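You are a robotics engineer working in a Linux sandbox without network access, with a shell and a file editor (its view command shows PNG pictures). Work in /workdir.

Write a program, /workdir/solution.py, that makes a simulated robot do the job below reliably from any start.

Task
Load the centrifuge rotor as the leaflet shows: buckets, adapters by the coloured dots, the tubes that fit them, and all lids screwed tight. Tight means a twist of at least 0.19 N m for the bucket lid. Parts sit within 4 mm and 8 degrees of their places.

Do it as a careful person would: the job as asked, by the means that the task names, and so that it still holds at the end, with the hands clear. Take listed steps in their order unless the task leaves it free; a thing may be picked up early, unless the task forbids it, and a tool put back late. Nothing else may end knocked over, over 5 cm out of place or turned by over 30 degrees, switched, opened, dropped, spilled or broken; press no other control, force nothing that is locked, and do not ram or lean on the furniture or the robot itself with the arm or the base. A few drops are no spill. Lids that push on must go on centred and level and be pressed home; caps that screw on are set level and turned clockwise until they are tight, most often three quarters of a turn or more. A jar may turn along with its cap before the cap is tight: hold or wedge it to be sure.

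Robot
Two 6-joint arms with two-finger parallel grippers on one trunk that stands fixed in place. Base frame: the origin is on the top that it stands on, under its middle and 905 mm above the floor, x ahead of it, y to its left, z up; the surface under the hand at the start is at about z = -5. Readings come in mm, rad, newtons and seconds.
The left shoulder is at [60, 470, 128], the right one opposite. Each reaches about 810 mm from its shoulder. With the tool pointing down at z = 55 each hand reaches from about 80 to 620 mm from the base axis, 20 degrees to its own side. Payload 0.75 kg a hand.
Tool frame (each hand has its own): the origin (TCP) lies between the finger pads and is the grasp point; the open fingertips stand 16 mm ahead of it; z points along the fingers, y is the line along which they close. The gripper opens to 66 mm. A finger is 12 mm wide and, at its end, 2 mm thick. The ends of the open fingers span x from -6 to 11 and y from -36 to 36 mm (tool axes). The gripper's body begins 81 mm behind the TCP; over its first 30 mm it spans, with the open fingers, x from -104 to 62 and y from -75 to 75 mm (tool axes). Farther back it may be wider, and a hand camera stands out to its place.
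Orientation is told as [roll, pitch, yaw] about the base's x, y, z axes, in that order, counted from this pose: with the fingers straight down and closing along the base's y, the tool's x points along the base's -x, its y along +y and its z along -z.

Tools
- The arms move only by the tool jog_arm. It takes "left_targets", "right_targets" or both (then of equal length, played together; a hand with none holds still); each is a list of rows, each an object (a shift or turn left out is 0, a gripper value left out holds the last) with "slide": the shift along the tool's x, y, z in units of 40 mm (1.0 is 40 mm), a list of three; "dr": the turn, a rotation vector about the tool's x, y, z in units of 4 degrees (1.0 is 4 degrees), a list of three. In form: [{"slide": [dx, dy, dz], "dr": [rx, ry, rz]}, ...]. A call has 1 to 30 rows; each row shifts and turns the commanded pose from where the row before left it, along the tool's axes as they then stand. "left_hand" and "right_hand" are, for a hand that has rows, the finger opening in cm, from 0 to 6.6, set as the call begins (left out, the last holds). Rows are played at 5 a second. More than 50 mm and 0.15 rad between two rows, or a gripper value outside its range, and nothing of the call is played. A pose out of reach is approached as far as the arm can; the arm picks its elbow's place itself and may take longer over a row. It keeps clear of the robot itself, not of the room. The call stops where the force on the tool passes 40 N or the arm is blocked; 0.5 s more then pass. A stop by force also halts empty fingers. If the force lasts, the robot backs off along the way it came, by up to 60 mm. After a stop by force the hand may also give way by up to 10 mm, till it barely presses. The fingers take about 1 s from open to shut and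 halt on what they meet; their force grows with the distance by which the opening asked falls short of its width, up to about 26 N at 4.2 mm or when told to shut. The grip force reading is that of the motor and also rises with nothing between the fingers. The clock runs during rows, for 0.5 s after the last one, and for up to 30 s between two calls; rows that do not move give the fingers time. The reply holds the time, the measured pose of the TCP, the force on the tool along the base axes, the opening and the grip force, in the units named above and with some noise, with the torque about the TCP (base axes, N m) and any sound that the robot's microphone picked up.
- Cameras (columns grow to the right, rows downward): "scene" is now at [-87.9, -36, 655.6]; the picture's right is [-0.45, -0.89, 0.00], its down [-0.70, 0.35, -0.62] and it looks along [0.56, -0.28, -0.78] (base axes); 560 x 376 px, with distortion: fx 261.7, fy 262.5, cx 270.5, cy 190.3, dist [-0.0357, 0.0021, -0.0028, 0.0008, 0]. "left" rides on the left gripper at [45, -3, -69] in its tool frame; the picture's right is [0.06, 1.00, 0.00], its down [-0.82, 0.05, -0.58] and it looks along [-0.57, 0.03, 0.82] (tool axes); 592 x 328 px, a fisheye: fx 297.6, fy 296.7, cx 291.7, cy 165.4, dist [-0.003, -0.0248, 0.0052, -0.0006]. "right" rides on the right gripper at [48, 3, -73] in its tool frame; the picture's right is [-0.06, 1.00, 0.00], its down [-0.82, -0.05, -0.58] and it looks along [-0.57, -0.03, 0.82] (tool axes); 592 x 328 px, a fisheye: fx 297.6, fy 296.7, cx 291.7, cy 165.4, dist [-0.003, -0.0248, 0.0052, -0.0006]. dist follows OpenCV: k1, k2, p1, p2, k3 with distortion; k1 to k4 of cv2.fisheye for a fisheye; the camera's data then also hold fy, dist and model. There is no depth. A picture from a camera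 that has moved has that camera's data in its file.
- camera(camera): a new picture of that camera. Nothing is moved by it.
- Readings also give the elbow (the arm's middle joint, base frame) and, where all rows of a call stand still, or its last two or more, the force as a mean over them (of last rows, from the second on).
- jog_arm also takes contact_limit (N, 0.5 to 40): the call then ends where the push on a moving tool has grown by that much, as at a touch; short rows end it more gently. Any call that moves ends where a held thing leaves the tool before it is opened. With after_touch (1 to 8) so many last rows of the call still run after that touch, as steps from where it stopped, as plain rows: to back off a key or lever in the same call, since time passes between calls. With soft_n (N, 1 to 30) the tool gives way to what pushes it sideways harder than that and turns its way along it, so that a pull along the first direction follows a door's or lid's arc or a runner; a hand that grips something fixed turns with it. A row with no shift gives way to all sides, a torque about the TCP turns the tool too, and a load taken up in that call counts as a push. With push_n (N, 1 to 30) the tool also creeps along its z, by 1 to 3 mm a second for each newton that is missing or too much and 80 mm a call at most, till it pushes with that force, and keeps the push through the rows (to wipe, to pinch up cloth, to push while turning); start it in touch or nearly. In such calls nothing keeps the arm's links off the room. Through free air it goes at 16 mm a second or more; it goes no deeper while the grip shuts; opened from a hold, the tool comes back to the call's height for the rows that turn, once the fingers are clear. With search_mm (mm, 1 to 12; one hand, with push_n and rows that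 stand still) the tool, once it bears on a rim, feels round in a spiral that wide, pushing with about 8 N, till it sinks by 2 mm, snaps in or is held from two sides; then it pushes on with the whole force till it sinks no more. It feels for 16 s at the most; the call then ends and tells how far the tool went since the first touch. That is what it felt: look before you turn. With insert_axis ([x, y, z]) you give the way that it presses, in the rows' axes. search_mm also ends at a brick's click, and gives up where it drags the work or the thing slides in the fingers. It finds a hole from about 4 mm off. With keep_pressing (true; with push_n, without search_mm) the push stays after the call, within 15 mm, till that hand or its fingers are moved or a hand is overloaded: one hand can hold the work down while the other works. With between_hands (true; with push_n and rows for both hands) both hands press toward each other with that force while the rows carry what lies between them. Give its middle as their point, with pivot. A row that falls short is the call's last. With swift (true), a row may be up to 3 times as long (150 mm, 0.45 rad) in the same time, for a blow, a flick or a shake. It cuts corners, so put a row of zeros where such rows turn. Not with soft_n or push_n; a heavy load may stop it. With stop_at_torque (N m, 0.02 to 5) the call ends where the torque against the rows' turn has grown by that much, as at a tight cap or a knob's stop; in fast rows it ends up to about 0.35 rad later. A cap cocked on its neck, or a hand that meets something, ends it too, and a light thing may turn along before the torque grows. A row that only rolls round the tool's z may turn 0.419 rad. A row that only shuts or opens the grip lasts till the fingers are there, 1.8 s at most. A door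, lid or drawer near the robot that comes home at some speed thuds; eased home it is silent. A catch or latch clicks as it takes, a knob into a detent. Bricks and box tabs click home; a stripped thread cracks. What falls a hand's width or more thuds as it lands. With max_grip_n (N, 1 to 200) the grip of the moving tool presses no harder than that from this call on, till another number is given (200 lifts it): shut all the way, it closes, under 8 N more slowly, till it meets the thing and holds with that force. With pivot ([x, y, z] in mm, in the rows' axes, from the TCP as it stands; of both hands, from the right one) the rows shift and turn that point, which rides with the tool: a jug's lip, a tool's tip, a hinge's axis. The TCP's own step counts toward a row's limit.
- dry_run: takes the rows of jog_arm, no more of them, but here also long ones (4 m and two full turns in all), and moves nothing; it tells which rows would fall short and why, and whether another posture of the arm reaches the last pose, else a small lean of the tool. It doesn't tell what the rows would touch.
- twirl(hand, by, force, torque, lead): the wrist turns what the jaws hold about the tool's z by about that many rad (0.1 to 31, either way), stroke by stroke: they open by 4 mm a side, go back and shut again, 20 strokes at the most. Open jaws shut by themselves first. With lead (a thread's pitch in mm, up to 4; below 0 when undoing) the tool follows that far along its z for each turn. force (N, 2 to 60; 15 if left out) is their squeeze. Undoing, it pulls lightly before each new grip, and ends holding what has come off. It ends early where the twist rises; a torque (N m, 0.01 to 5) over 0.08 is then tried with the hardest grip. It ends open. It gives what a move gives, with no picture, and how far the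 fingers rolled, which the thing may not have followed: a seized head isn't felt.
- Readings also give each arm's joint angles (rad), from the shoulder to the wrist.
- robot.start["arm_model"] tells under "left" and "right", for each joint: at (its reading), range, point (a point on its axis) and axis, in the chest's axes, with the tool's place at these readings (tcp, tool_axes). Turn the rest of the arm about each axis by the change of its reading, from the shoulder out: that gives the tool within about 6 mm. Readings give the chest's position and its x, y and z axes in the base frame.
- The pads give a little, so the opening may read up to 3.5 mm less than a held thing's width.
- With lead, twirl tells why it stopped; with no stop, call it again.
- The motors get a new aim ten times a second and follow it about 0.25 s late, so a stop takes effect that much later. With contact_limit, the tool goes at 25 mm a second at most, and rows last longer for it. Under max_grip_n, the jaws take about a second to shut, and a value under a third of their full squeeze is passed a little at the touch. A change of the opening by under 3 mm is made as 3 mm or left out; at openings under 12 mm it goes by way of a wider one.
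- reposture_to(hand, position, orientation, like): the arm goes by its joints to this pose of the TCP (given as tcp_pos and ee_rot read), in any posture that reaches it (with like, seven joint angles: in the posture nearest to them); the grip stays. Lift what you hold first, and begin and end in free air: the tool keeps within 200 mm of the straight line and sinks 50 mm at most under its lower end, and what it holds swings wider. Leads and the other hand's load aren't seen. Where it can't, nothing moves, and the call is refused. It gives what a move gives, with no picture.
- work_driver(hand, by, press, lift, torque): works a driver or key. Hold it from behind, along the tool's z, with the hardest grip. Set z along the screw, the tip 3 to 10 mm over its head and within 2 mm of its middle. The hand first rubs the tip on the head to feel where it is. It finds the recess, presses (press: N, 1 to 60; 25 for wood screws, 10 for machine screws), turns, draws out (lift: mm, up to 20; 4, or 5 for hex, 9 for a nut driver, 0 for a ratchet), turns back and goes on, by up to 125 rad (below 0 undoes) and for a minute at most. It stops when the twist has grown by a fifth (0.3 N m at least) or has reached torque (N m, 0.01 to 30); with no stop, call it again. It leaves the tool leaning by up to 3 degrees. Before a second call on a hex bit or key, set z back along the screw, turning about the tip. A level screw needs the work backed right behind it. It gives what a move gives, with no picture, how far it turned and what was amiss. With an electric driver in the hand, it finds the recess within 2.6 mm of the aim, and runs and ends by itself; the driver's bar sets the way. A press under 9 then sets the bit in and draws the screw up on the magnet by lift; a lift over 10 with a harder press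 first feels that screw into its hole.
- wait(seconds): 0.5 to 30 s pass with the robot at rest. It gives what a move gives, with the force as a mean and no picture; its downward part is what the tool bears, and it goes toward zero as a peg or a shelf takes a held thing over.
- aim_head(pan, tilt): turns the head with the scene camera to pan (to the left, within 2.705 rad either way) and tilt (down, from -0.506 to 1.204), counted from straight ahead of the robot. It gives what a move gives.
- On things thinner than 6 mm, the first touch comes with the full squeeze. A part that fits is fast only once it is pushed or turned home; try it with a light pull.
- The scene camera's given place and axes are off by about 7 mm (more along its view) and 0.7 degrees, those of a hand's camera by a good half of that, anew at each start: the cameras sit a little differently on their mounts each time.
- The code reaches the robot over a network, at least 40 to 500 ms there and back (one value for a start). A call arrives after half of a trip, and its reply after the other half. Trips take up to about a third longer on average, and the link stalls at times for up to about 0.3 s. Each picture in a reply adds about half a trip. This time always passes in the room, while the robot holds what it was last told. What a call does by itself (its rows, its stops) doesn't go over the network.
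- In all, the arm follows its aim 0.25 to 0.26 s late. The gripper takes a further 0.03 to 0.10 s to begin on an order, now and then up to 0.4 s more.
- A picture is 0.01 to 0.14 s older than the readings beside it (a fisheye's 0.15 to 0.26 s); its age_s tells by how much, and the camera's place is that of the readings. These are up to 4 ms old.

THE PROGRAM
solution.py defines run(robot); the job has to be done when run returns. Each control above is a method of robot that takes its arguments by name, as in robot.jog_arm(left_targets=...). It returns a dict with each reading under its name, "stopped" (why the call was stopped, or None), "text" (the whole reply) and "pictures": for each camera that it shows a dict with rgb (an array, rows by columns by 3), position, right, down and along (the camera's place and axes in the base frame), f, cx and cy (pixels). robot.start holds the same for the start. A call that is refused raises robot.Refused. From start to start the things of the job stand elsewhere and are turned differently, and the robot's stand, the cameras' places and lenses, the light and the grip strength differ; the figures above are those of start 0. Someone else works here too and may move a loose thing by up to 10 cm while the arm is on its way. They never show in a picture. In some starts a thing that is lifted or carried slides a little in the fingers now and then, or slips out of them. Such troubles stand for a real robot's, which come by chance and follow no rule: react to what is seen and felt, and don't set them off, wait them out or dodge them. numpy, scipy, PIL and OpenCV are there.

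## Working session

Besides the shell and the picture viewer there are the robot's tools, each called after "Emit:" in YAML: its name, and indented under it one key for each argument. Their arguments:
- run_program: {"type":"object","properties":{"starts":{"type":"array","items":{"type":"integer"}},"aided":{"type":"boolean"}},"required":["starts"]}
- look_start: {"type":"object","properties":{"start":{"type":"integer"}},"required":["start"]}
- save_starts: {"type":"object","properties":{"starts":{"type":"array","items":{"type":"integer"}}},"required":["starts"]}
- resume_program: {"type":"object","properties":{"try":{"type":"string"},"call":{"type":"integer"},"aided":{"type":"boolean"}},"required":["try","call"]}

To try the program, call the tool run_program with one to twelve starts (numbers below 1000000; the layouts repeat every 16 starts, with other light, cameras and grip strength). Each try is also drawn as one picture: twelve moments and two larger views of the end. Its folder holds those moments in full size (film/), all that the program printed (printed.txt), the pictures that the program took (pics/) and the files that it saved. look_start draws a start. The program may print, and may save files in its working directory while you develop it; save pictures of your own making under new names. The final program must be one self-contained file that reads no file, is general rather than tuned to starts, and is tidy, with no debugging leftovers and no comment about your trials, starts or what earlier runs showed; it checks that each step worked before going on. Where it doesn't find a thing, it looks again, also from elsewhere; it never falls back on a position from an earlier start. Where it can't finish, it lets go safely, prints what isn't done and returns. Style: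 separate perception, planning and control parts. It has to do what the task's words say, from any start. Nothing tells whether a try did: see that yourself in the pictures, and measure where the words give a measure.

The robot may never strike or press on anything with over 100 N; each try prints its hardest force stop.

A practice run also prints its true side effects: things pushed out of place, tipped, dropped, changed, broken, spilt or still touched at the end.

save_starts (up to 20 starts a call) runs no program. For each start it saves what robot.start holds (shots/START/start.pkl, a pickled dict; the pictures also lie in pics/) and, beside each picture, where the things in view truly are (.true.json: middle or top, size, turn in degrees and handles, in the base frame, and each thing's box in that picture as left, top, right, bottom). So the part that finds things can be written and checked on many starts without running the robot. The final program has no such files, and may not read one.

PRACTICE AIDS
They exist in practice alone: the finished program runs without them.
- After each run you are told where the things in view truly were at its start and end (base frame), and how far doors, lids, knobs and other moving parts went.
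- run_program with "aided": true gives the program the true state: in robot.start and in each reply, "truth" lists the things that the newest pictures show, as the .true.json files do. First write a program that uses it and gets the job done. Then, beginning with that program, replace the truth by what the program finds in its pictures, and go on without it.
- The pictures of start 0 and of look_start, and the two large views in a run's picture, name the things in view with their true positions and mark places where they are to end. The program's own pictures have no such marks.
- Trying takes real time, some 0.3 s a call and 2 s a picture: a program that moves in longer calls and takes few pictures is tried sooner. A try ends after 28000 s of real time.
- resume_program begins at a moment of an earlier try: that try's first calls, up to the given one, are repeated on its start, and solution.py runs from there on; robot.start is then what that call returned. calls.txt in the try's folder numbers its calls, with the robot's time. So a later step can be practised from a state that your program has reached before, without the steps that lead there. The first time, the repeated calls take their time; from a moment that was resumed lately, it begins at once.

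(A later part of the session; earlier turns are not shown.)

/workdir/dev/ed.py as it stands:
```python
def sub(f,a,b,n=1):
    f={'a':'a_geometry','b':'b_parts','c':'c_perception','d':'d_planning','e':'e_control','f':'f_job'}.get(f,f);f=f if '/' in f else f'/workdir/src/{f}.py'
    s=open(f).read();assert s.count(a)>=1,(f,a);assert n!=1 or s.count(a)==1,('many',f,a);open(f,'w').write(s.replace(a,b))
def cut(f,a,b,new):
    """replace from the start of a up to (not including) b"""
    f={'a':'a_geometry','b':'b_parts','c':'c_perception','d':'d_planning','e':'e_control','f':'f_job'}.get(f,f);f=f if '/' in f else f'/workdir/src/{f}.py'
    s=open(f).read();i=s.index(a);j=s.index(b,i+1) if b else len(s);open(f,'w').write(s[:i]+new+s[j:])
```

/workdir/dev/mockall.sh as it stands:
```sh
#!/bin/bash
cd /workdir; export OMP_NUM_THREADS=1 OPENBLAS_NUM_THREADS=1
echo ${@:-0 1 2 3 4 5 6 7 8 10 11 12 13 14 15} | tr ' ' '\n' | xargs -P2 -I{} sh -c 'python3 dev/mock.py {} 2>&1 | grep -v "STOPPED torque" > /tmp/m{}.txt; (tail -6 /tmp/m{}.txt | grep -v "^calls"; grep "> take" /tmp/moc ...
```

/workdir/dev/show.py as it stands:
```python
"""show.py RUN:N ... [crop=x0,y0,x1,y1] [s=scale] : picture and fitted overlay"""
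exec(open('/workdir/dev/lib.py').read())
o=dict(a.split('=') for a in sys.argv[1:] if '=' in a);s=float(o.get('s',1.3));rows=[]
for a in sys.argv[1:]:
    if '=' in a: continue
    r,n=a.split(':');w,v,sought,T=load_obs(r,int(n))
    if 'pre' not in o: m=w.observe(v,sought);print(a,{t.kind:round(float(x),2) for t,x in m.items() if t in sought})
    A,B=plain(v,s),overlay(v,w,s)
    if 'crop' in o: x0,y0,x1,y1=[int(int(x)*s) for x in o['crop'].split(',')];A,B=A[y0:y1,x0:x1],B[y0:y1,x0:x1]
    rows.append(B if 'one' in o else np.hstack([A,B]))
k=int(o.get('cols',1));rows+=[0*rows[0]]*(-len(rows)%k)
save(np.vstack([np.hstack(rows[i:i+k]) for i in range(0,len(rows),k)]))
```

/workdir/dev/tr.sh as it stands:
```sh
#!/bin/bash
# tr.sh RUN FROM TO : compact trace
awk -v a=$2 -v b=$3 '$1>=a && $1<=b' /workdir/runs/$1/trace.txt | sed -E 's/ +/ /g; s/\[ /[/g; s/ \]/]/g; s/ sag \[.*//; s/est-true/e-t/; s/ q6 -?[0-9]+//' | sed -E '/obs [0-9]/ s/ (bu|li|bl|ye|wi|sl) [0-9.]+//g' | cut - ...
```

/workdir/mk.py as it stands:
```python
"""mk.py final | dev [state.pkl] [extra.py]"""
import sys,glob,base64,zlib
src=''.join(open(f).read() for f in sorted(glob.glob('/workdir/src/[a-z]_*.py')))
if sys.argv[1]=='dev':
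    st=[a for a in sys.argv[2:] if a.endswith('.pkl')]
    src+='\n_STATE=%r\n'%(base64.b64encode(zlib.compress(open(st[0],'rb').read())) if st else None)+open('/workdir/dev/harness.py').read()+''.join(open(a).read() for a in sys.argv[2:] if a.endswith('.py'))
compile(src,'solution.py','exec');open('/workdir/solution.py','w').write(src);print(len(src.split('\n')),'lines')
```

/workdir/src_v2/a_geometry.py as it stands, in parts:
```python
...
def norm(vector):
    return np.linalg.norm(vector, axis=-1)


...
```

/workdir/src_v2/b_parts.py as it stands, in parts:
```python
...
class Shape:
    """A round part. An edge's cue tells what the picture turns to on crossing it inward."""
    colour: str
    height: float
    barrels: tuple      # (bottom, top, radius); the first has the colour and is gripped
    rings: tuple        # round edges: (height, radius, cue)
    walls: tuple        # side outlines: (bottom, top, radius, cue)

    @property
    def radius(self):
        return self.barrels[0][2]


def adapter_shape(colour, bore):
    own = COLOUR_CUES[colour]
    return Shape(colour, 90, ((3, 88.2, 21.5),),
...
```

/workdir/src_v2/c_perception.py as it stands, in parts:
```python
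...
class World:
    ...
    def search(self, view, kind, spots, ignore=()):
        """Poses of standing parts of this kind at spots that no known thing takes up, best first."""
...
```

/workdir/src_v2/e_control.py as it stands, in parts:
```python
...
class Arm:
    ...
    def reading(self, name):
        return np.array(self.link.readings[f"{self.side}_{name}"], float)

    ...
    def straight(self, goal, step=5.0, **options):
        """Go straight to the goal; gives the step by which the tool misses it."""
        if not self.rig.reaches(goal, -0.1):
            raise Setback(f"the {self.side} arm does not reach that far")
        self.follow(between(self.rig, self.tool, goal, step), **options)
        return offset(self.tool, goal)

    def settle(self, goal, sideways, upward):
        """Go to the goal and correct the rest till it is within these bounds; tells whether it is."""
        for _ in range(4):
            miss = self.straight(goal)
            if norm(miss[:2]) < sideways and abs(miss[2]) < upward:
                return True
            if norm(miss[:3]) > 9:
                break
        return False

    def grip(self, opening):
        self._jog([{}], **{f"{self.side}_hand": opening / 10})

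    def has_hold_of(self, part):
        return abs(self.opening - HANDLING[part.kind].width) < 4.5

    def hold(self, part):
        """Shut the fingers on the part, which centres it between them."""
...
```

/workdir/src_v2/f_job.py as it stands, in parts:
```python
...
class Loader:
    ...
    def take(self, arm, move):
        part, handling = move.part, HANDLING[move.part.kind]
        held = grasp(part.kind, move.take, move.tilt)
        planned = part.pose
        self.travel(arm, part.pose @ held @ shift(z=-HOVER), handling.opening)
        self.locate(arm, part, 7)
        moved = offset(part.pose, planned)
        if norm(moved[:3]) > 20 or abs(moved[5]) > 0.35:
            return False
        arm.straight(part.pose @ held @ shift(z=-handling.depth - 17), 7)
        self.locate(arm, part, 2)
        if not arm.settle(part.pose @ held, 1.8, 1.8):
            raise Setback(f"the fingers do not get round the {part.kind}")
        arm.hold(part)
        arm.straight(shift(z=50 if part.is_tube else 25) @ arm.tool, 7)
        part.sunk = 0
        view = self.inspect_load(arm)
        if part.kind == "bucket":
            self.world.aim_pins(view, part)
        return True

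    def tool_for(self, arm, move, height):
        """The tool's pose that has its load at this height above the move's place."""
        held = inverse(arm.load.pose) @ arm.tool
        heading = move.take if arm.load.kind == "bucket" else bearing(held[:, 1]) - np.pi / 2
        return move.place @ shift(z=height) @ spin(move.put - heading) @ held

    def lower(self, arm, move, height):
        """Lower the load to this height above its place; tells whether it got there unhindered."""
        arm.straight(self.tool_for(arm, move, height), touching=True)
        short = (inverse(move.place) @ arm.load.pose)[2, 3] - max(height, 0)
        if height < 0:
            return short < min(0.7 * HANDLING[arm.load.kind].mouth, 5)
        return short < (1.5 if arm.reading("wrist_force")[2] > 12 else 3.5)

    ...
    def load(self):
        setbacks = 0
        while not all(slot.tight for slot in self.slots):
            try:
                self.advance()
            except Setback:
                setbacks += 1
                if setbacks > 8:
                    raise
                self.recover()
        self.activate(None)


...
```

```bash
cd /workdir && dev/tr.sh 016_start4 314 334 | cut -c1-150; python3 dev/show.py 016_start1:111 016_start5:162 s=1.5 one=1 cols=2 pre=1
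```

```text
 314 go r 20 [323. -625.3 170.7] err [0.4 1.3 -0.8] [0.3 0.2 0.3] F [-5.5 4.8 -0.9] Tz -0.01 w 54.3
 315 obs 107 wi* 0.91
 315 wide tube moved [-0. 0.2 0.1] [-0.1 -0.2 -0.1] at [320.6 -624.7 4.] e-t [-3.5 -0.9 1.2] tilt 0.2/0 yaw -79
 316 go r 4 [323.2 -627.7 146.6] err [1.1 -1.6 2.1] [-0.3 -0. -0.2] F [1.2 0.7 6.2] Tz -0.01 w 54.3
 317 obs 108 wi* 0.89
 317 wide tube moved [-0.1 -0.2 0.] [-0.1 -0. -0.1] at [320.5 -624.9 4.] e-t [-3.6 -1. 1.3] tilt 0.2/0 yaw -79
 318 go r 7 [322.5 -625.1 116.5] err [0.5 1. -0.1] [0.3 0.1 -0.1] F [0.3 0.8 5.9] Tz 0.01 w 54.3
 320 go r 8 [322.9 -624.5 166.4] err [0.1 1. 0.8] [-0.1 -0.1 0.4] F [-0.8 -2. -8.4] Tz 0.03 w 31.9 foot 54.8 e-t [-5. -0.3 16.] tilt 0.2/0 yaw -75
 321 NOTE reconsidered wide tube [1.4 -0.1 -13.] [0.2 -0.2 0.]
 321 obs 109 wi* 0.83
 321 wide tube moved [0.2 -0.1 -0.6] [0. -0. 0.] at [322.8 -623.5 41.3] e-t [-3.7 -0.7 2.5] tilt 0.4/0 yaw -75
 321 > insert
 322 go r 18 [402.2 -312.7 252.2] err [-0.8 1. -1.4] [-0.1 0.3 0.1] F [-11.9 -6.2 -9.3] Tz -0.02 w 31.9 foot 127.0 e-t [-4.1 -0.4 2.3] tilt 0.3/1 yaw 
 322 > line_up
 323 go r 2 [403.1 -313.6 245.1] err [0.1 0.1 1.] [-0.2 0.3 -0.] F [12. 7. 5.3] Tz -0.05 w 31.9 foot 119.9 e-t [-3.3 -0.5 2.1] tilt 0.4/1 yaw -19
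 324 obs 110 ro 0.98 wi* 0.89
 324 wide tube moved [-0.2 0.6 -0.2] [0.1 0.2 0.] at [401.2 -314.2 119.7] e-t [-3.3 0. 2.] tilt 0.5/1 yaw -19
 325 go r 3 [403.4 -313.5 234.5] err [0.6 0.4 -0.4] [0.1 -0.1 0.] F [13.4 7.9 5.4] Tz -0.00 w 31.9 foot 108.9 e-t [-3.3 0.2 2.2] tilt 0.1/0 yaw -19
 326 go r 3 [402.9 -314.6 252.4] err [0.2 -0.8 -1.6] [0.2 0.1 0.1] F [-12. -5.8 -8.9] Tz 0.02 w 31.9 foot 126.8 e-t [-4. 0.1 2.] tilt 0.1/0 yaw -19
 327 go r 2 [403.7 -314.8 243.1] err [0.9 -1. -1.4] [-0.1 -0. -0.1] F [7.5 1.7 6.] Tz -0.01 w 31.9 foot 117.5 e-t [-4.1 0.6 1.8] tilt 0.2/0 yaw -19
 328 obs 111 ro 0.98 wi* 0.87
 328 wide tube moved [0.1 -0. -0.1] [0. 0. 0.] at [403. -315.6 117.4] e-t [-4. 0.6 1.7] tilt 0.1/0 yaw -19
 329 go r 2 [402.6 -313.7 236.9] err [-0.1 0.2 1.8] [0.2 -0.5 0.] F [5.1 1.6 -2.7] Tz 0.04 w 31.9 foot 111.2 e-t [-3.5 1. 2.4] tilt 0.6/0 yaw -19
 330 go r 3 [402.5 -314. 253.7] err [-0.2 -0.1 -0.4] [0.1 -0. -0.1] F [-12.6 -6.3 -9.] Tz 0.01 w 31.9 foot 128.0 e-t [-3.3 0.7 1.2] tilt 0.1/0 yaw -19
 331 go r 2 [402.5 -313.5 245.5] err [-0.1 0.4 0.9] [0. 0.2 -0.2] F [5.8 3.2 5.5] Tz 0.02 w 31.9 foot 119.8 e-t [-3.4 1.1 2.1] tilt 0.2/0 yaw -19
 332 obs 112 ro 0.98 wi* 0.89
 332 wide tube moved [0.2 -0.3 -0.2] [-0.1 -0. -0.] at [401.6 -314.3 119.6] e-t [-3.3 0.8 1.9] tilt 0.2/0 yaw -19
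 333 go r 3 [402.6 -313.9 235.3] err [-0. 0.1 0.1] [-0. 0.2 0.1] F [13.1 7.1 5.9] Tz -0.01 w 31.9 foot 109.5 e-t [-3.4 -0.3 1.8] tilt 0.2/0 yaw -19
 334 go r 2 [403.2 -313.5 227.3] err [0.6 0.4 0.1] [0. 0.1 0.1] F [13.6 6.3 5.5] Tz 0.03 w 31.9 foot 101.5 e-t [-3.7 0.1 1.8] tilt 0.1/0 yaw -19
```

View /tmp/o.png

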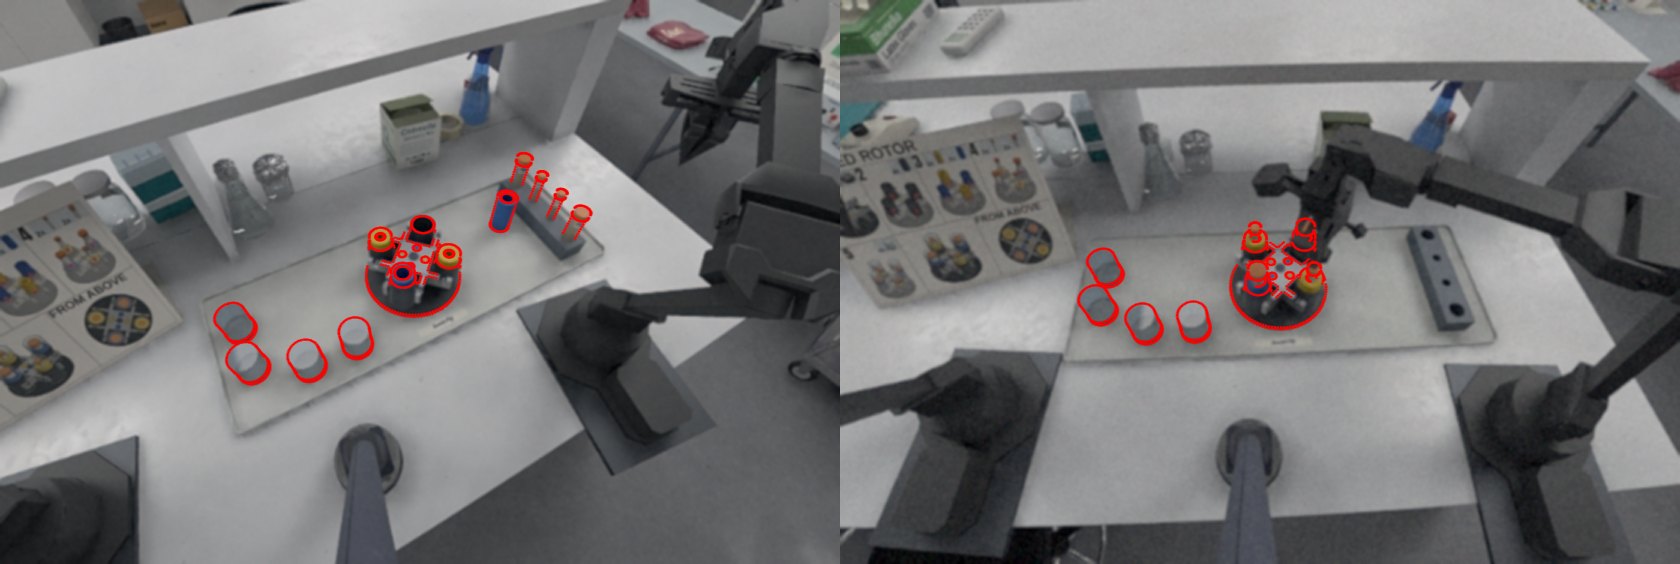

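```bash
cd /workdir && python3 - <<'E'
exec(open('dev/ed.py').read())
cut('e','    def settle(self','    def grip(self','''    def settle(self, goal, sideways, upward):
        """Go to the goal and correct the rest till it is about within these bounds; tells whether it is."""
        for slack in (1, 1.2, 1.5, 1.8, 2):
            miss = self.straight(goal)
            if norm(miss[:2]) < slack * sideways and abs(miss[2]) < slack * upward:
                return True
            if self.pressing and miss[2] > 4:
                break
        return False

    def descend(self, goal):
        """Go down toward the goal, and push on once if it is only friction that holds the tool up."""
        if self.straight(goal, touching=True)[2] > 3.5 and not self.pressing:
            self.drag = np.clip(self.drag, -1.1, 1.1)
            self.straight(goal, touching=True)

''')
sub('e','''    @property
    def pinch(self):''','''    @property
    def pressing(self):
        """Whether the tool bears on something below it, by more than friction can feign."""
        return self.reading("wrist_force")[2] > 11

    @property
    def pinch(self):''')
sub('f','''        arm.straight(self.tool_for(arm, move, height), touching=True)
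''','''        arm.descend(self.tool_for(arm, move, height))
''')
sub('f','''return short < (1.5 if arm.reading("wrist_force")[2] > 12 else 3.5)''','''return short < (1.5 if arm.pressing else 4)''')
sub('f','arm.settle(part.pose @ held, 1.8, 1.8)','arm.settle(part.pose @ held, 1.8, 2.0)')
sub('f','setbacks > 8','setbacks > 20')
E
python3 mk.py dev && dev/mockall.sh 0 5 | cut -c1-150
cat > dev/slides.py <<'E'
"""true slides of held parts, from aided traces"""
import sys,re
for r in sys.argv[1:]:
    ctx='';out=[];prev=None;kind=''
    for l in open(r+'/trace.txt'):
        m=re.search(r'> (\w+)(.*)',l)
        if m:
            ctx=m.group(1)
            if ctx=='take': kind=' '.join(m.group(2).split()[1:2]);prev=None
            if ctx=='tighten': kind='lid';prev=None
        m=re.search(r'^ *(\d+) .*est-true \[(.*?)\] tilt ([\d.]+)/(\d+)',l)
        if m and ' slot ' not in l:
            e=[float(x) for x in m.group(2).split()]+[float(m.group(3))-float(m.group(4))]
            if prev and ' go ' in l and (abs(e[2]-prev[2])>4.5 or abs(e[3]-prev[3])>5 or max(abs(e[0]-prev[0]),abs(e[1]-prev[1]))>5): out.append('%s %s %s d(%.0f %.0f %.0f) t%.0f'%(m.group(1),ctx[:4],kind,*[a-b for a,b in zip(e,prev)]))
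            prev=e
        if 'DROP' in l: out.append(l.split()[0]+' DROP '+ctx+' '+kind)
    print(r[5:],'; '.join(out))
E
python3 dev/slides.py runs/016_* runs/015_*
```

```text
1805 lines
start 0 robot s 900 cpu 16 in rotor 16 turns [9.27, 9.27, 9.25, 9.27]
r:bu0>2 r:bu0>0 r:bu0>1 r:bu10>3 r:bl0>0 r:bl0>2 r:ye0>3 r:ye0>1 r:wi0>0 r:wi0>2 r:sl0>3 r:sl0>1 r:li0>3 r:li0>0 r:li10>1 l:li0>[ r:li0>2 
start 5 robot s 1095 cpu 41 in rotor 16 turns [9.26, 9.27, 9.27, 9.25]
r:bu25>[ r:bu10>0 l:bu0>[ r:bu15>2 l:bu0>[ r:bu15>3 l:bu0>1 r:bl15>0 r:bl0>2 r:ye0>1 r:ye0>3 r:wi20>0 r:sl10>1 r:sl5>3 r:wi0>2 r:li15>0 l:li0>[ r:li5>
016_start0 
016_start1 280 DROP take blue; 280 take blue d(-1 -0 24) t0
016_start10 
016_start11 
016_start13 
016_start2 
016_start4 320 take wide d(-1 1 15) t0
016_start5 191 line bucket d(3 1 -2) t-6; 229 line bucket d(-0 -0 -1) t-10
016_start6 
016_start8 225 inse bucket d(1 0 7) t-1
015_start0 344 insp lid d(5 -5 1) t-0; 345 insp lid d(5 -12 3) t-6; 355 insp lid d(-6 7 1) t8; 358 insp lid d(-0 -7 1) t2; 359 insp lid d(0 -6 0) t1; 360 insp lid d(1 -6 0) t1; 361 insp lid d(0 -6 0) t1; 362 insp lid d(-0 -12 -1) t3; 363 insp lid d(-6 -8 -2) t2
015_start1 418 insp lid d(7 5 3) t-0; 427 insp lid d(-6 -8 1) t12; 439 insp lid d(-9 12 -0) t1; 440 insp lid d(9 4 1) t3; 486 insp lid d(2 7 -1) t-3; 487 insp lid d(7 -3 -0) t-3; 515 insp lid d(13 9 3) t-16; 641 insp lid d(8 -6 -2) t-4; 644 insp lid d(14 -14 6) t-1; 645 insp lid d(1 -8 -0) t-3; 683 put_ lid d(124 48 73) t-176
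015_start13 
015_start3 343 insp lid d(9 6 0) t-11; 353 insp lid d(3 -20 -2) t3; 377 insp lid d(8 -19 -0) t-1; 380 insp lid d(-22 -16 -0) t-12; 381 insp lid d(-16 9 2) t-5; 390 insp lid d(6 45 3) t11; 391 insp lid d(9 -13 -1) t-2; 392 insp lid d(-17 -6 -1) t-9; 402 insp lid d(10 6 1) t-0; 403 insp lid d(4 -22 -5) t-4; 404 insp lid d(-25 -6 -3) t1; 405 insp lid d(-6 4 1) t2; 426 line lid d(0 -1 -14) t-8
015_start4 
015_start7 280 inse wide d(-5 -2 0) t-0; 363 insp lid d(10 -9 1) t-12; 420 insp lid d(7 12 1) t-14; 429 insp lid d(11 -4 -1) t-2; 430 insp lid d(4 -1 3) t-6; 478 insp lid d(8 2 -1) t-6; 479 insp lid d(-5 -2 0) t6; 490 insp lid d(7 -3 0) t-2; 502 insp lid d(8 -6 0) t-0
```

Emit:
run_program:
  starts: [21,25,26,28,30,31,35,39,33,36,38,40]
  aided: true

```text
start 21: the program ran to its end; ended at 944 s after 495 calls; force stops 0; side effects: rotor lid4 is still touched; picture: runs/017_start21/film.png
truly, at the start (base frame, mm): rotor bucket middle [317.0, 118.0, 38.0], turned 4.0 degrees; tube adapter middle [282.0, -221.0, 44.0], turned -86.0 degrees; wide culture tube middle [262.0, -393.0, 60.0], turned -86.0 degrees; rotor bucket middle [309.0, 218.0, 38.0], turned 4.0 degrees; tube adapter middle [372.0, -214.0, 44.0], turned -86.0 degrees; slim culture tube middle [324.0, -388.0, 60.0], turned -86.0 degrees; rotor bucket middle [407.0, 125.0, 38.0], turned 4.0 degrees; tube adapter middle [378.0, -294.0, 44.0], turned -86.0 degrees; wide culture tube middle [448.0, -379.0, 60.0], turned -86.0 degrees; rotor bucket middle [399.0, 224.0, 38.0], turned 4.0 degrees; tube adapter middle [288.0, -301.0, 44.0], turned -86.0 degrees; slim culture tube middle [386.0, -383.0, 60.0], turned -86.0 degrees; bucket lid middle [227.0, 111.0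, 30.0], turned -86.0 degrees; bucket lid middle [220.0, 206.0, 30.0], turned -86.0 degrees; bucket lid middle [258.0, 304.0, 30.0], turned -86.0 degrees; bucket lid middle [348.0, 311.0, 30.0], turned -86.0 degrees
truly, at the end (base frame, mm): rotor bucket middle [382.0, -95.0, 50.0], turned 140.0 degrees; tube adapter middle [382.0, -94.0, 60.0], turned -83.0 degrees; wide culture tube middle [383.0, -95.0, 78.0], turned -52.0 degrees; rotor bucket middle [373.0, 1.0, 50.0], turned -131.0 degrees; tube adapter middle [374.0, 1.0, 60.0], turned -83.0 degrees; slim culture tube middle [286.0, -103.0, 78.0], turned -36.0 degrees; rotor bucket middle [286.0, -103.0, 50.0], turned -131.0 degrees; tube adapter middle [279.0, -6.0, 60.0], turned -53.0 degrees; wide culture tube middle [278.0, -6.0, 78.0], turned -36.0 degrees; rotor bucket middle [279.0, -7.0, 50.0], turned -41.0 degrees; tube adapter middle [286.0, -103.0, 60.0], turned -52.0 degrees; slim culture tube middle [374.0, 1.0, 78.0], turned -54.0 degrees; bucket lid middle [373.0, 1.0, 111.0], turned 120.0 degrees; bucket lid middle [220.0, 206.0, 30.0], turned -86.0 degrees; bucket lid middle [258.0, 304.0, 30.0], turned -86.0 degrees; bucket lid middle [382.0, -95.0, 131.0], turned -52.0 degrees
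153 the bucket is not where it was
495 the lid is not seen in the fingers
495 holding
Not done: holding
calls 495 wall 1170

start 25: the program ran to its end; ended at 1224 s after 613 calls; force stops 0; side effects: none; picture: runs/017_start25/film.png
truly, at the start (base frame, mm): rotor bucket middle [291.0, 17.0, 34.0], turned 8.0 degrees; tube adapter middle [281.0, -323.0, 40.0], turned -82.0 degrees; wide culture tube middle [273.0, -496.0, 56.0], turned -82.0 degrees; rotor bucket middle [276.0, 116.0, 34.0], turned 8.0 degrees; tube adapter middle [370.0, -310.0, 40.0], turned -82.0 degrees; slim culture tube middle [334.0, -487.0, 56.0], turned -82.0 degrees; rotor bucket middle [380.0, 31.0, 34.0], turned 8.0 degrees; tube adapter middle [381.0, -389.0, 40.0], turned -82.0 degrees; wide culture tube middle [457.0, -469.0, 56.0], turned -82.0 degrees; rotor bucket middle [365.0, 129.0, 34.0], turned 8.0 degrees; tube adapter middle [292.0, -402.0, 40.0], turned -82.0 degrees; slim culture tube middle [396.0, -478.0, 56.0], turned -82.0 degrees; bucket lid middle [202.0, 4.0, 26.0], turned -82.0 degrees; bucket lid middle [188.0, 98.0, 26.0], turned -82.0 degrees; bucket lid middle [218.0, 199.0, 26.0], turned -82.0 degrees; bucket lid middle [307.0, 212.0, 26.0], turned -82.0 degrees
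truly, at the end (base frame, mm): rotor bucket middle [262.0, -109.0, 46.0], turned -38.0 degrees; tube adapter middle [372.0, -190.0, 56.0], turned -73.0 degrees; wide culture tube middle [372.0, -190.0, 74.0], turned -43.0 degrees; rotor bucket middle [371.0, -190.0, 46.0], turned 142.0 degrees; tube adapter middle [357.0, -96.0, 56.0], turned -58.0 degrees; slim culture tube middle [358.0, -97.0, 74.0], turned -30.0 degrees; rotor bucket middle [275.0, -204.0, 46.0], turned 52.0 degrees; tube adapter middle [263.0, -109.0, 56.0], turned -44.0 degrees; wide culture tube middle [263.0, -109.0, 74.0], turned -27.0 degrees; rotor bucket middle [357.0, -96.0, 46.0], turned 52.0 degrees; tube adapter middle [275.0, -205.0, 56.0], turned -45.0 degrees; slim culture tube middle [274.0, -205.0, 74.0], turned -23.0 degrees; bucket lid middle [275.0, -204.0, 107.0], turned 168.0 degrees; bucket lid middle [357.0, -96.0, 107.0], turned 164.0 degrees; bucket lid middle [371.0, -190.0, 107.0], turned 67.0 degrees; bucket lid middle [262.0, -109.0, 107.0], turned 116.0 degrees
calls 613 wall 1638

start 26: the program ran to its end; ended at 1126 s after 594 calls; force stops 0; side effects: none; picture: runs/017_start26/film.png
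truly, at the start (base frame, mm): rotor bucket middle [295.0, 200.0, 39.0], turned -9.0 degrees; tube adapter middle [183.0, -122.0, 45.0], turned -99.0 degrees; wide culture tube middle [124.0, -284.0, 61.0], turned -99.0 degrees; rotor bucket middle [311.0, 298.0, 39.0], turned -9.0 degrees; tube adapter middle [272.0, -136.0, 45.0], turned -99.0 degrees; slim culture tube middle [185.0, -294.0, 61.0], turned -99.0 degrees; rotor bucket middle [384.0, 185.0, 39.0], turned -9.0 degrees; tube adapter middle [260.0, -215.0, 45.0], turned -99.0 degrees; wide culture tube middle [308.0, -314.0, 61.0], turned -99.0 degrees; rotor bucket middle [400.0, 284.0, 39.0], turned -9.0 degrees; tube adapter middle [171.0, -201.0, 45.0], turned -99.0 degrees; slim culture tube middle [246.0, -304.0, 61.0], turned -99.0 degrees; bucket lid middle [207.0, 214.0, 31.0], turned -99.0 degrees; bucket lid middle [221.0, 308.0, 31.0], turned -99.0 degrees; bucket lid middle [281.0, 394.0, 31.0], turned -99.0 degrees; bucket lid middle [370.0, 380.0, 31.0], turned -99.0 degrees
truly, at the end (base frame, mm): rotor bucket middle [308.0, -24.0, 51.0], turned -55.0 degrees; tube adapter middle [229.0, 87.0, 61.0], turned -109.0 degrees; wide culture tube middle [307.0, -24.0, 79.0], turned -78.0 degrees; rotor bucket middle [325.0, 70.0, 51.0], turned 35.0 degrees; tube adapter middle [215.0, -9.0, 61.0], turned -95.0 degrees; slim culture tube middle [215.0, -9.0, 79.0], turned -95.0 degrees; rotor bucket middle [214.0, -9.0, 51.0], turned 35.0 degrees; tube adapter middle [307.0, -25.0, 61.0], turned -80.0 degrees; wide culture tube middle [229.0, 88.0, 79.0], turned -63.0 degrees; rotor bucket middle [229.0, 86.0, 51.0], turned -55.0 degrees; tube adapter middle [325.0, 71.0, 61.0],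 turned -66.0 degrees; slim culture tube middle [326.0, 71.0, 79.0], turned -79.0 degrees; bucket lid middle [229.0, 86.0, 112.0], turned 147.0 degrees; bucket lid middle [308.0, -24.0, 112.0], turned 93.0 degrees; bucket lid middle [325.0, 70.0, 112.0], turned 138.0 degrees; bucket lid middle [214.0, -9.0, 112.0], turned 122.0 degrees
calls 594 wall 1560

start 28: the program ran to its end; ended at 1138 s after 577 calls; force stops 0; side effects: none; picture: runs/017_start28/film.png
truly, at the start (base frame, mm): rotor bucket middle [302.0, -71.0, 38.0], turned 11.0 degrees; tube adapter middle [304.0, -412.0, 44.0], turned -79.0 degrees; wide culture tube middle [302.0, -585.0, 60.0], turned -79.0 degrees; rotor bucket middle [283.0, 27.0, 38.0], turned 11.0 degrees; tube adapter middle [392.0, -395.0, 44.0], turned -79.0 degrees; slim culture tube middle [363.0, -574.0, 60.0], turned -79.0 degrees; rotor bucket middle [390.0, -55.0, 38.0], turned 11.0 degrees; tube adapter middle [407.0, -474.0, 44.0], turned -79.0 degrees; wide culture tube middle [485.0, -551.0, 60.0], turned -79.0 degrees; rotor bucket middle [372.0, 43.0, 38.0], turned 11.0 degrees; tube adapter middle [318.0, -490.0, 44.0], turned -79.0 degrees; slim culture tube middle [424.0, -562.0, 60.0], turned -79.0 degrees; bucket lid middle [213.0, -88.0, 30.0], turned -79.0 degrees; bucket lid middle [196.0, 6.0, 30.0], turned -79.0 degrees; bucket lid middle [223.0, 107.0, 30.0], turned -79.0 degrees; bucket lid middle [311.0, 124.0, 30.0], turned -79.0 degrees
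truly, at the end (base frame, mm): rotor bucket middle [296.0, -295.0, 50.0], turned 54.0 degrees; tube adapter middle [390.0, -276.0, 60.0], turned -69.0 degrees; wide culture tube middle [390.0, -276.0, 78.0], turned -24.0 degrees; rotor bucket middle [373.0, -183.0, 50.0], turned 54.0 degrees; tube adapter middle [296.0, -295.0, 60.0], turned -56.0 degrees; slim culture tube middle [373.0, -183.0, 78.0], turned -25.0 degrees; rotor bucket middle [277.0, -200.0, 50.0], turned -35.0 degrees; tube adapter middle [277.0, -201.0, 60.0], turned -24.0 degrees; wide culture tube middle [277.0, -201.0, 78.0], turned -11.0 degrees; rotor bucket middle [390.0, -276.0, 50.0], turned -35.0 degrees; tube adapter middle [374.0, -183.0, 60.0], turned -40.0 degrees; slim culture tube middle [296.0, -295.0, 78.0], turned -26.0 degrees; bucket lid middle [277.0, -200.0, 111.0], turned 173.0 degrees; bucket lid middle [296.0, -295.0, 111.0], turned 147.0 degrees; bucket lid middle [373.0, -183.0, 111.0], turned 164.0 degrees; bucket lid middle [390.0, -276.0, 111.0], turned 132.0 degrees
calls 577 wall 1556

start 30: the program ran to its end; ended at 1084 s after 573 calls; force stops 0; side effects: none; picture: runs/017_start30/film.png
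truly, at the start (base frame, mm): rotor bucket middle [302.0, -75.0, 39.0], turned 3.0 degrees; tube adapter middle [258.0, -412.0, 45.0], turned -87.0 degrees; wide culture tube middle [234.0, -584.0, 62.0], turned -87.0 degrees; rotor bucket middle [297.0, 25.0, 39.0], turned 3.0 degrees; tube adapter middle [348.0, -408.0, 45.0], turned -87.0 degrees; slim culture tube middle [296.0, -581.0, 62.0], turned -87.0 degrees; rotor bucket middle [392.0, -70.0, 39.0], turned 3.0 degrees; tube adapter middle [352.0, -488.0, 45.0], turned -87.0 degrees; wide culture tube middle [420.0, -574.0, 62.0], turned -87.0 degrees; rotor bucket middle [387.0, 30.0, 39.0], turned 3.0 degrees; tube adapter middle [262.0, -492.0, 45.0], turned -87.0 degrees; slim culture tube middle [358.0, -577.0, 62.0], turned -87.0 degrees; bucket lid middle [212.0, -79.0, 31.0], turned -87.0 degrees; bucket lid middle [207.0, 16.0, 31.0], turned -87.0 degrees; bucket lid middle [247.0, 113.0, 31.0], turned -87.0 degrees; bucket lid middle [337.0, 117.0, 31.0], turned -87.0 degrees
truly, at the end (base frame, mm): rotor bucket middle [266.0, -295.0, 51.0], turned 47.0 degrees; tube adapter middle [260.0, -198.0, 61.0], turned -56.0 degrees; wide culture tube middle [362.0, -290.0, 80.0], turned -23.0 degrees; rotor bucket middle [261.0, -198.0, 51.0], turned -43.0 degrees; tube adapter middle [266.0, -296.0, 61.0], turned -56.0 degrees; slim culture tube middle [266.0, -296.0, 80.0], turned -12.0 degrees; rotor bucket middle [357.0, -194.0, 51.0], turned 47.0 degrees; tube adapter middle [362.0, -288.0, 61.0], turned -53.0 degrees; wide culture tube middle [261.0, -198.0, 80.0], turned -26.0 degrees; rotor bucket middle [362.0, -289.0, 51.0], turned -43.0 degrees; tube adapter middle [356.0, -194.0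, 61.0], turned -40.0 degrees; slim culture tube middle [357.0, -194.0, 80.0], turned -28.0 degrees; bucket lid middle [357.0, -194.0, 112.0], turned 145.0 degrees; bucket lid middle [362.0, -289.0, 112.0], turned 143.0 degrees; bucket lid middle [266.0, -295.0, 112.0], turned 128.0 degrees; bucket lid middle [261.0, -198.0, 112.0], turned 132.0 degrees
calls 573 wall 1496

start 31: the program ran to its end; ended at 1181 s after 592 calls; force stops 0; side effects: none; picture: runs/017_start31/film.png
truly, at the start (base frame, mm): rotor bucket middle [309.0, -65.0, 34.0], turned 10.0 degrees; tube adapter middle [310.0, -405.0, 40.0], turned -80.0 degrees; wide culture tube middle [307.0, -578.0, 57.0], turned -80.0 degrees; rotor bucket middle [291.0, 34.0, 34.0], turned 10.0 degrees; tube adapter middle [398.0, -389.0, 40.0], turned -80.0 degrees; slim culture tube middle [368.0, -567.0, 57.0], turned -80.0 degrees; rotor bucket middle [398.0, -49.0, 34.0], turned 10.0 degrees; tube adapter middle [412.0, -468.0, 40.0], turned -80.0 degrees; wide culture tube middle [490.0, -545.0, 57.0], turned -80.0 degrees; rotor bucket middle [380.0, 50.0, 34.0], turned 10.0 degrees; tube adapter middle [324.0, -484.0, 40.0], turned -80.0 degrees; slim culture tube middle [429.0, -556.0, 57.0], turned -80.0 degrees; bucket lid middle [221.0, -81.0, 26.0], turned -80.0 degrees; bucket lid middle [204.0, 13.0, 26.0], turned -80.0 degrees; bucket lid middle [231.0, 114.0, 26.0], turned -80.0 degrees; bucket lid middle [320.0, 130.0, 26.0], turned -80.0 degrees
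truly, at the end (base frame, mm): rotor bucket middle [302.0, -287.0, 46.0], turned 55.0 degrees; tube adapter middle [284.0, -192.0, 56.0], turned -38.0 degrees; wide culture tube middle [285.0, -192.0, 75.0], turned 4.0 degrees; rotor bucket middle [397.0, -269.0, 46.0], turned 144.0 degrees; tube adapter middle [302.0, -287.0, 56.0], turned -56.0 degrees; slim culture tube middle [379.0, -177.0, 75.0], turned -28.0 degrees; rotor bucket middle [379.0, -176.0, 46.0], turned 54.0 degrees; tube adapter middle [397.0, -269.0, 56.0], turned -55.0 degrees; wide culture tube middle [398.0, -269.0, 75.0], turned -41.0 degrees; rotor bucket middle [285.0, -191.0, 46.0], turned -36.0 degrees; tube adapter middle [379.0, -176.0, 56.0], turned -40.0 degrees; slim culture tube middle [302.0, -287.0, 75.0], turned -11.0 degrees; bucket lid middle [285.0, -191.0, 107.0], turned 171.0 degrees; bucket lid middle [302.0, -287.0, 107.0], turned 142.0 degrees; bucket lid middle [379.0, -176.0, 107.0], turned 147.0 degrees; bucket lid middle [397.0, -269.0, 107.0], turned 133.0 degrees
calls 592 wall 1625

start 35: the program ran to its end; ended at 1015 s after 511 calls; force stops 0; side effects: none; picture: runs/017_start35/film.png
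truly, at the start (base frame, mm): rotor bucket middle [311.0, -169.0, 43.0], turned 7.0 degrees; tube adapter middle [294.0, -509.0, 49.0], turned -83.0 degrees; wide culture tube middle [282.0, -682.0, 66.0], turned -83.0 degrees; rotor bucket middle [298.0, -70.0, 43.0], turned 7.0 degrees; tube adapter middle [383.0, -498.0, 49.0], turned -83.0 degrees; slim culture tube middle [344.0, -674.0, 66.0], turned -83.0 degrees; rotor bucket middle [400.0, -158.0, 43.0], turned 7.0 degrees; tube adapter middle [393.0, -577.0, 49.0], turned -83.0 degrees; wide culture tube middle [467.0, -658.0, 66.0], turned -83.0 degrees; rotor bucket middle [388.0, -59.0, 43.0], turned 7.0 degrees; tube adapter middle [304.0, -588.0, 49.0], turned -83.0 degrees; slim culture tube middle [405.0, -666.0, 66.0], turned -83.0 degrees; bucket lid middle [222.0, -180.0, 35.0], turned -83.0 degrees; bucket lid middle [210.0, -86.0, 35.0], turned -83.0 degrees; bucket lid middle [242.0, 14.0, 35.0], turned -83.0 degrees; bucket lid middle [332.0, 25.0, 35.0], turned -83.0 degrees
truly, at the end (base frame, mm): rotor bucket middle [388.0, -378.0, 55.0], turned -39.0 degrees; tube adapter middle [280.0, -294.0, 65.0], turned -31.0 degrees; wide culture tube middle [389.0, -377.0, 84.0], turned -19.0 degrees; rotor bucket middle [280.0, -295.0, 55.0], turned -38.0 degrees; tube adapter middle [377.0, -285.0, 65.0], turned -47.0 degrees; slim culture tube middle [292.0, -392.0, 84.0], turned -29.0 degrees; rotor bucket middle [293.0, -392.0, 55.0], turned 51.0 degrees; tube adapter middle [388.0, -377.0, 65.0], turned -49.0 degrees; wide culture tube middle [280.0, -294.0, 84.0], turned -16.0 degrees; rotor bucket middle [376.0, -285.0, 55.0], turned -129.0 degrees; tube adapter middle [293.0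, -392.0, 65.0], turned -29.0 degrees; slim culture tube middle [377.0, -285.0, 84.0], turned -16.0 degrees; bucket lid middle [293.0, -392.0, 116.0], turned 157.0 degrees; bucket lid middle [388.0, -378.0, 116.0], turned 121.0 degrees; bucket lid middle [376.0, -284.0, 116.0], turned 135.0 degrees; bucket lid middle [280.0, -295.0, 116.0], turned 163.0 degrees
127 DROP bucket from [ 311.3 -164.8   39.1] hand x [-0.6 -0.8]
127 the right arm stopped: stopped in row 6 (right hand): the he
calls 511 wall 1408

start 39: the program ran to its end; ended at 1094 s after 558 calls; force stops 0; side effects: none; picture: runs/017_start39/film.png
truly, at the start (base frame, mm): rotor bucket middle [292.0, -83.0, 36.0], turned 4.0 degrees; tube adapter middle [257.0, -422.0, 42.0], turned -86.0 degrees; wide culture tube middle [236.0, -594.0, 59.0], turned -86.0 degrees; rotor bucket middle [284.0, 17.0, 36.0], turned 4.0 degrees; tube adapter middle [346.0, -415.0, 42.0], turned -86.0 degrees; slim culture tube middle [298.0, -589.0, 59.0], turned -86.0 degrees; rotor bucket middle [382.0, -77.0, 36.0], turned 4.0 degrees; tube adapter middle [352.0, -495.0, 42.0], turned -86.0 degrees; wide culture tube middle [422.0, -580.0, 59.0], turned -86.0 degrees; rotor bucket middle [374.0, 23.0, 36.0], turned 4.0 degrees; tube adapter middle [262.0, -501.0, 42.0], turned -86.0 degrees; slim culture tube middle [360.0, -585.0, 59.0], turned -86.0 degrees; bucket lid middle [202.0, -90.0, 28.0], turned -86.0 degrees; bucket lid middle [195.0, 5.0, 28.0], turned -86.0 degrees; bucket lid middle [233.0, 103.0, 28.0], turned -86.0 degrees; bucket lid middle [323.0, 110.0, 28.0], turned -86.0 degrees
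truly, at the end (base frame, mm): rotor bucket middle [261.0, -305.0, 48.0], turned 48.0 degrees; tube adapter middle [356.0, -296.0, 58.0], turned -67.0 degrees; wide culture tube middle [255.0, -207.0, 77.0], turned -3.0 degrees; rotor bucket middle [254.0, -207.0, 48.0], turned -42.0 degrees; tube adapter middle [350.0, -202.0, 58.0], turned -52.0 degrees; slim culture tube middle [350.0, -202.0, 77.0], turned -7.0 degrees; rotor bucket middle [350.0, -202.0, 48.0], turned 48.0 degrees; tube adapter middle [254.0, -207.0, 58.0], turned -33.0 degrees; wide culture tube middle [357.0, -296.0, 77.0], turned -40.0 degrees; rotor bucket middle [357.0, -296.0, 48.0], turned -42.0 degrees; tube adapter middle [261.0, -305.0, 58.0], turned -39.0 degrees; slim culture tube middle [262.0, -305.0, 77.0], turned -40.0 degrees; bucket lid middle [350.0, -202.0, 109.0], turned 150.0 degrees; bucket lid middle [357.0, -296.0, 109.0], turned 136.0 degrees; bucket lid middle [254.0, -207.0, 109.0], turned 147.0 degrees; bucket lid middle [261.0, -305.0, 109.0], turned 136.0 degrees
calls 558 wall 1516

start 33: the program ran to its end; ended at 1243 s after 615 calls; force stops 0; side effects: none; picture: runs/017_start33/film.png
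truly, at the start (base frame, mm): rotor bucket middle [293.0, -26.0, 40.0], turned 8.0 degrees; tube adapter middle [282.0, -367.0, 46.0], turned -82.0 degrees; wide culture tube middle [273.0, -539.0, 63.0], turned -82.0 degrees; rotor bucket middle [279.0, 73.0, 40.0], turned 8.0 degrees; tube adapter middle [371.0, -354.0, 46.0], turned -82.0 degrees; slim culture tube middle [335.0, -531.0, 63.0], turned -82.0 degrees; rotor bucket middle [382.0, -14.0, 40.0], turned 8.0 degrees; tube adapter middle [382.0, -433.0, 46.0], turned -82.0 degrees; wide culture tube middle [458.0, -513.0, 63.0], turned -82.0 degrees; rotor bucket middle [368.0, 85.0, 40.0], turned 8.0 degrees; tube adapter middle [293.0, -446.0, 46.0], turned -82.0 degrees; slim culture tube middle [396.0, -522.0, 63.0], turned -82.0 degrees; bucket lid middle [204.0, -39.0, 32.0], turned -82.0 degrees; bucket lid middle [191.0, 55.0, 32.0], turned -82.0 degrees; bucket lid middle [222.0, 155.0, 32.0], turned -82.0 degrees; bucket lid middle [311.0, 168.0, 32.0], turned -82.0 degrees
truly, at the end (base frame, mm): rotor bucket middle [278.0, -249.0, 52.0], turned 52.0 degrees; tube adapter middle [264.0, -152.0, 62.0], turned -58.0 degrees; wide culture tube middle [264.0, -151.0, 81.0], turned -18.0 degrees; rotor bucket middle [264.0, -152.0, 52.0], turned -38.0 degrees; tube adapter middle [360.0, -139.0, 62.0], turned -45.0 degrees; slim culture tube middle [279.0, -250.0, 81.0], turned -35.0 degrees; rotor bucket middle [359.0, -140.0, 52.0], turned 52.0 degrees; tube adapter middle [374.0, -234.0, 62.0], turned -41.0 degrees; wide culture tube middle [374.0, -235.0, 81.0], turned -43.0 degrees; rotor bucket middle [373.0, -234.0, 52.0], turned -38.0 degrees; tube adapter middle [278.0, -249.0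, 62.0], turned -45.0 degrees; slim culture tube middle [359.0, -140.0, 81.0], turned -14.0 degrees; bucket lid middle [359.0, -140.0, 113.0], turned 155.0 degrees; bucket lid middle [373.0, -234.0, 113.0], turned 161.0 degrees; bucket lid middle [278.0, -249.0, 113.0], turned 135.0 degrees; bucket lid middle [264.0, -152.0, 113.0], turned 145.0 degrees
calls 615 wall 1696

start 36: the program ran to its end; ended at 1058 s after 570 calls; force stops 0; side effects: none; picture: runs/017_start36/film.png
truly, at the start (base frame, mm): rotor bucket middle [314.0, -111.0, 38.0], turned 11.0 degrees; tube adapter middle [322.0, -451.0, 44.0], turned -79.0 degrees; wide culture tube middle [323.0, -624.0, 61.0], turned -79.0 degrees; rotor bucket middle [294.0, -13.0, 38.0], turned 11.0 degrees; tube adapter middle [410.0, -433.0, 44.0], turned -79.0 degrees; slim culture tube middle [384.0, -612.0, 61.0], turned -79.0 degrees; rotor bucket middle [402.0, -93.0, 38.0], turned 11.0 degrees; tube adapter middle [426.0, -512.0, 44.0], turned -79.0 degrees; wide culture tube middle [506.0, -587.0, 61.0], turned -79.0 degrees; rotor bucket middle [382.0, 5.0, 38.0], turned 11.0 degrees; tube adapter middle [338.0, -530.0, 44.0], turned -79.0 degrees; slim culture tube middle [445.0, -600.0, 61.0], turned -79.0 degrees; bucket lid middle [226.0, -129.0, 30.0], turned -79.0 degrees; bucket lid middle [207.0, -36.0, 30.0], turned -79.0 degrees; bucket lid middle [232.0, 66.0, 30.0], turned -79.0 degrees; bucket lid middle [320.0, 84.0, 30.0], turned -79.0 degrees
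truly, at the end (base frame, mm): rotor bucket middle [313.0, -334.0, 50.0], turned 56.0 degrees; tube adapter middle [293.0, -238.0, 60.0], turned -37.0 degrees; wide culture tube middle [294.0, -239.0, 79.0], turned -7.0 degrees; rotor bucket middle [388.0, -221.0, 50.0], turned 55.0 degrees; tube adapter middle [313.0, -334.0, 60.0], turned -53.0 degrees; slim culture tube middle [314.0, -334.0, 79.0], turned -23.0 degrees; rotor bucket middle [293.0, -238.0, 50.0], turned -35.0 degrees; tube adapter middle [405.0, -315.0, 60.0], turned -51.0 degrees; wide culture tube middle [406.0, -315.0, 79.0], turned -38.0 degrees; rotor bucket middle [405.0, -314.0, 50.0], turned -34.0 degrees; tube adapter middle [388.0, -221.0, 60.0], turned -22.0 degrees; slim culture tube middle [389.0, -221.0, 79.0], turned -22.0 degrees; bucket lid middle [313.0, -334.0, 111.0], turned 163.0 degrees; bucket lid middle [405.0, -314.0, 111.0], turned 148.0 degrees; bucket lid middle [388.0, -221.0, 111.0], turned 153.0 degrees; bucket lid middle [293.0, -238.0, 111.0], turned 147.0 degrees
calls 570 wall 1496

start 38: the program ran to its end; ended at 1273 s after 574 calls; force stops 0; side effects: none; picture: runs/017_start38/film.png
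truly, at the start (base frame, mm): rotor bucket middle [329.0, 213.0, 35.0], turned -8.0 degrees; tube adapter middle [224.0, -111.0, 41.0], turned -98.0 degrees; wide culture tube middle [169.0, -275.0, 58.0], turned -98.0 degrees; rotor bucket middle [342.0, 312.0, 35.0], turned -8.0 degrees; tube adapter middle [314.0, -123.0, 41.0], turned -98.0 degrees; slim culture tube middle [230.0, -283.0, 58.0], turned -98.0 degrees; rotor bucket middle [418.0, 201.0, 35.0], turned -8.0 degrees; tube adapter middle [303.0, -202.0, 41.0], turned -98.0 degrees; wide culture tube middle [353.0, -300.0, 58.0], turned -98.0 degrees; rotor bucket middle [431.0, 300.0, 35.0], turned -8.0 degrees; tube adapter middle [214.0, -190.0, 41.0], turned -98.0 degrees; slim culture tube middle [292.0, -292.0, 58.0], turned -98.0 degrees; bucket lid middle [240.0, 225.0, 27.0], turned -98.0 degrees; bucket lid middle [252.0, 319.0, 27.0], turned -98.0 degrees; bucket lid middle [310.0, 407.0, 27.0], turned -98.0 degrees; bucket lid middle [399.0, 395.0, 27.0], turned -98.0 degrees
truly, at the end (base frame, mm): rotor bucket middle [349.0, -10.0, 47.0], turned -53.0 degrees; tube adapter middle [266.0, 99.0, 57.0], turned -92.0 degrees; wide culture tube middle [350.0, -9.0, 76.0], turned -120.0 degrees; rotor bucket middle [362.0, 84.0, 47.0], turned 36.0 degrees; tube adapter middle [362.0, 84.0, 57.0], turned -64.0 degrees; slim culture tube middle [253.0, 2.0, 76.0], turned -68.0 degrees; rotor bucket middle [266.0, 98.0, 47.0], turned -54.0 degrees; tube adapter middle [349.0, -9.0, 57.0], turned -90.0 degrees; wide culture tube middle [266.0, 100.0, 76.0], turned -62.0 degrees; rotor bucket middle [253.0, 1.0, 47.0], turned -144.0 degrees; tube adapter middle [254.0, 1.0, 57.0], turned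 -99.0 degrees; slim culture tube middle [363.0, 83.0, 76.0], turned -64.0 degrees; bucket lid middle [266.0, 98.0, 108.0], turned 146.0 degrees; bucket lid middle [362.0, 84.0, 108.0], turned 162.0 degrees; bucket lid middle [349.0, -10.0, 108.0], turned 55.0 degrees; bucket lid middle [253.0, 1.0, 108.0], turned 125.0 degrees
calls 574 wall 1656

start 40: the program ran to its end; ended at 1307 s after 653 calls; force stops 0; side effects: none; picture: runs/017_start40/film.png
truly, at the start (base frame, mm): rotor bucket middle [312.0, 104.0, 34.0], turned 2.0 degrees; tube adapter middle [267.0, -234.0, 40.0], turned -88.0 degrees; wide culture tube middle [241.0, -405.0, 56.0], turned -88.0 degrees; rotor bucket middle [308.0, 204.0, 34.0], turned 2.0 degrees; tube adapter middle [357.0, -230.0, 40.0], turned -88.0 degrees; slim culture tube middle [303.0, -402.0, 56.0], turned -88.0 degrees; rotor bucket middle [402.0, 108.0, 34.0], turned 2.0 degrees; tube adapter middle [360.0, -310.0, 40.0], turned -88.0 degrees; wide culture tube middle [427.0, -397.0, 56.0], turned -88.0 degrees; rotor bucket middle [398.0, 207.0, 34.0], turned 2.0 degrees; tube adapter middle [270.0, -314.0, 40.0], turned -88.0 degrees; slim culture tube middle [365.0, -400.0, 56.0], turned -88.0 degrees; bucket lid middle [222.0, 100.0, 26.0], turned -88.0 degrees; bucket lid middle [218.0, 195.0, 26.0], turned -88.0 degrees; bucket lid middle [259.0, 292.0, 26.0], turned -88.0 degrees; bucket lid middle [349.0, 295.0, 26.0], turned -88.0 degrees
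truly, at the end (base frame, mm): rotor bucket middle [370.0, -112.0, 46.0], turned 137.0 degrees; tube adapter middle [370.0, -112.0, 56.0], turned -87.0 degrees; wide culture tube middle [370.0, -112.0, 74.0], turned -56.0 degrees; rotor bucket middle [275.0, -117.0, 46.0], turned 46.0 degrees; tube adapter middle [274.0, -117.0, 56.0], turned -72.0 degrees; slim culture tube middle [366.0, -16.0, 74.0], turned -41.0 degrees; rotor bucket middle [269.0, -21.0, 46.0], turned -43.0 degrees; tube adapter middle [269.0, -21.0, 56.0], turned -55.0 degrees; wide culture tube middle [270.0, -21.0, 74.0], turned -43.0 degrees; rotor bucket middle [367.0, -17.0, 46.0], turned -134.0 degrees; tube adapter middle [367.0, -16.0, 56.0], turned -57.0 degrees; slim culture tube middle [274.0, -116.0, 74.0], turned -42.0 degrees; bucket lid middle [367.0, -17.0, 107.0], turned 123.0 degrees; bucket lid middle [269.0, -21.0, 107.0], turned 140.0 degrees; bucket lid middle [370.0, -112.0, 107.0], turned 58.0 degrees; bucket lid middle [275.0, -117.0, 107.0], turned 39.0 degrees
105 the bucket is not where it was
calls 653 wall 1711
```

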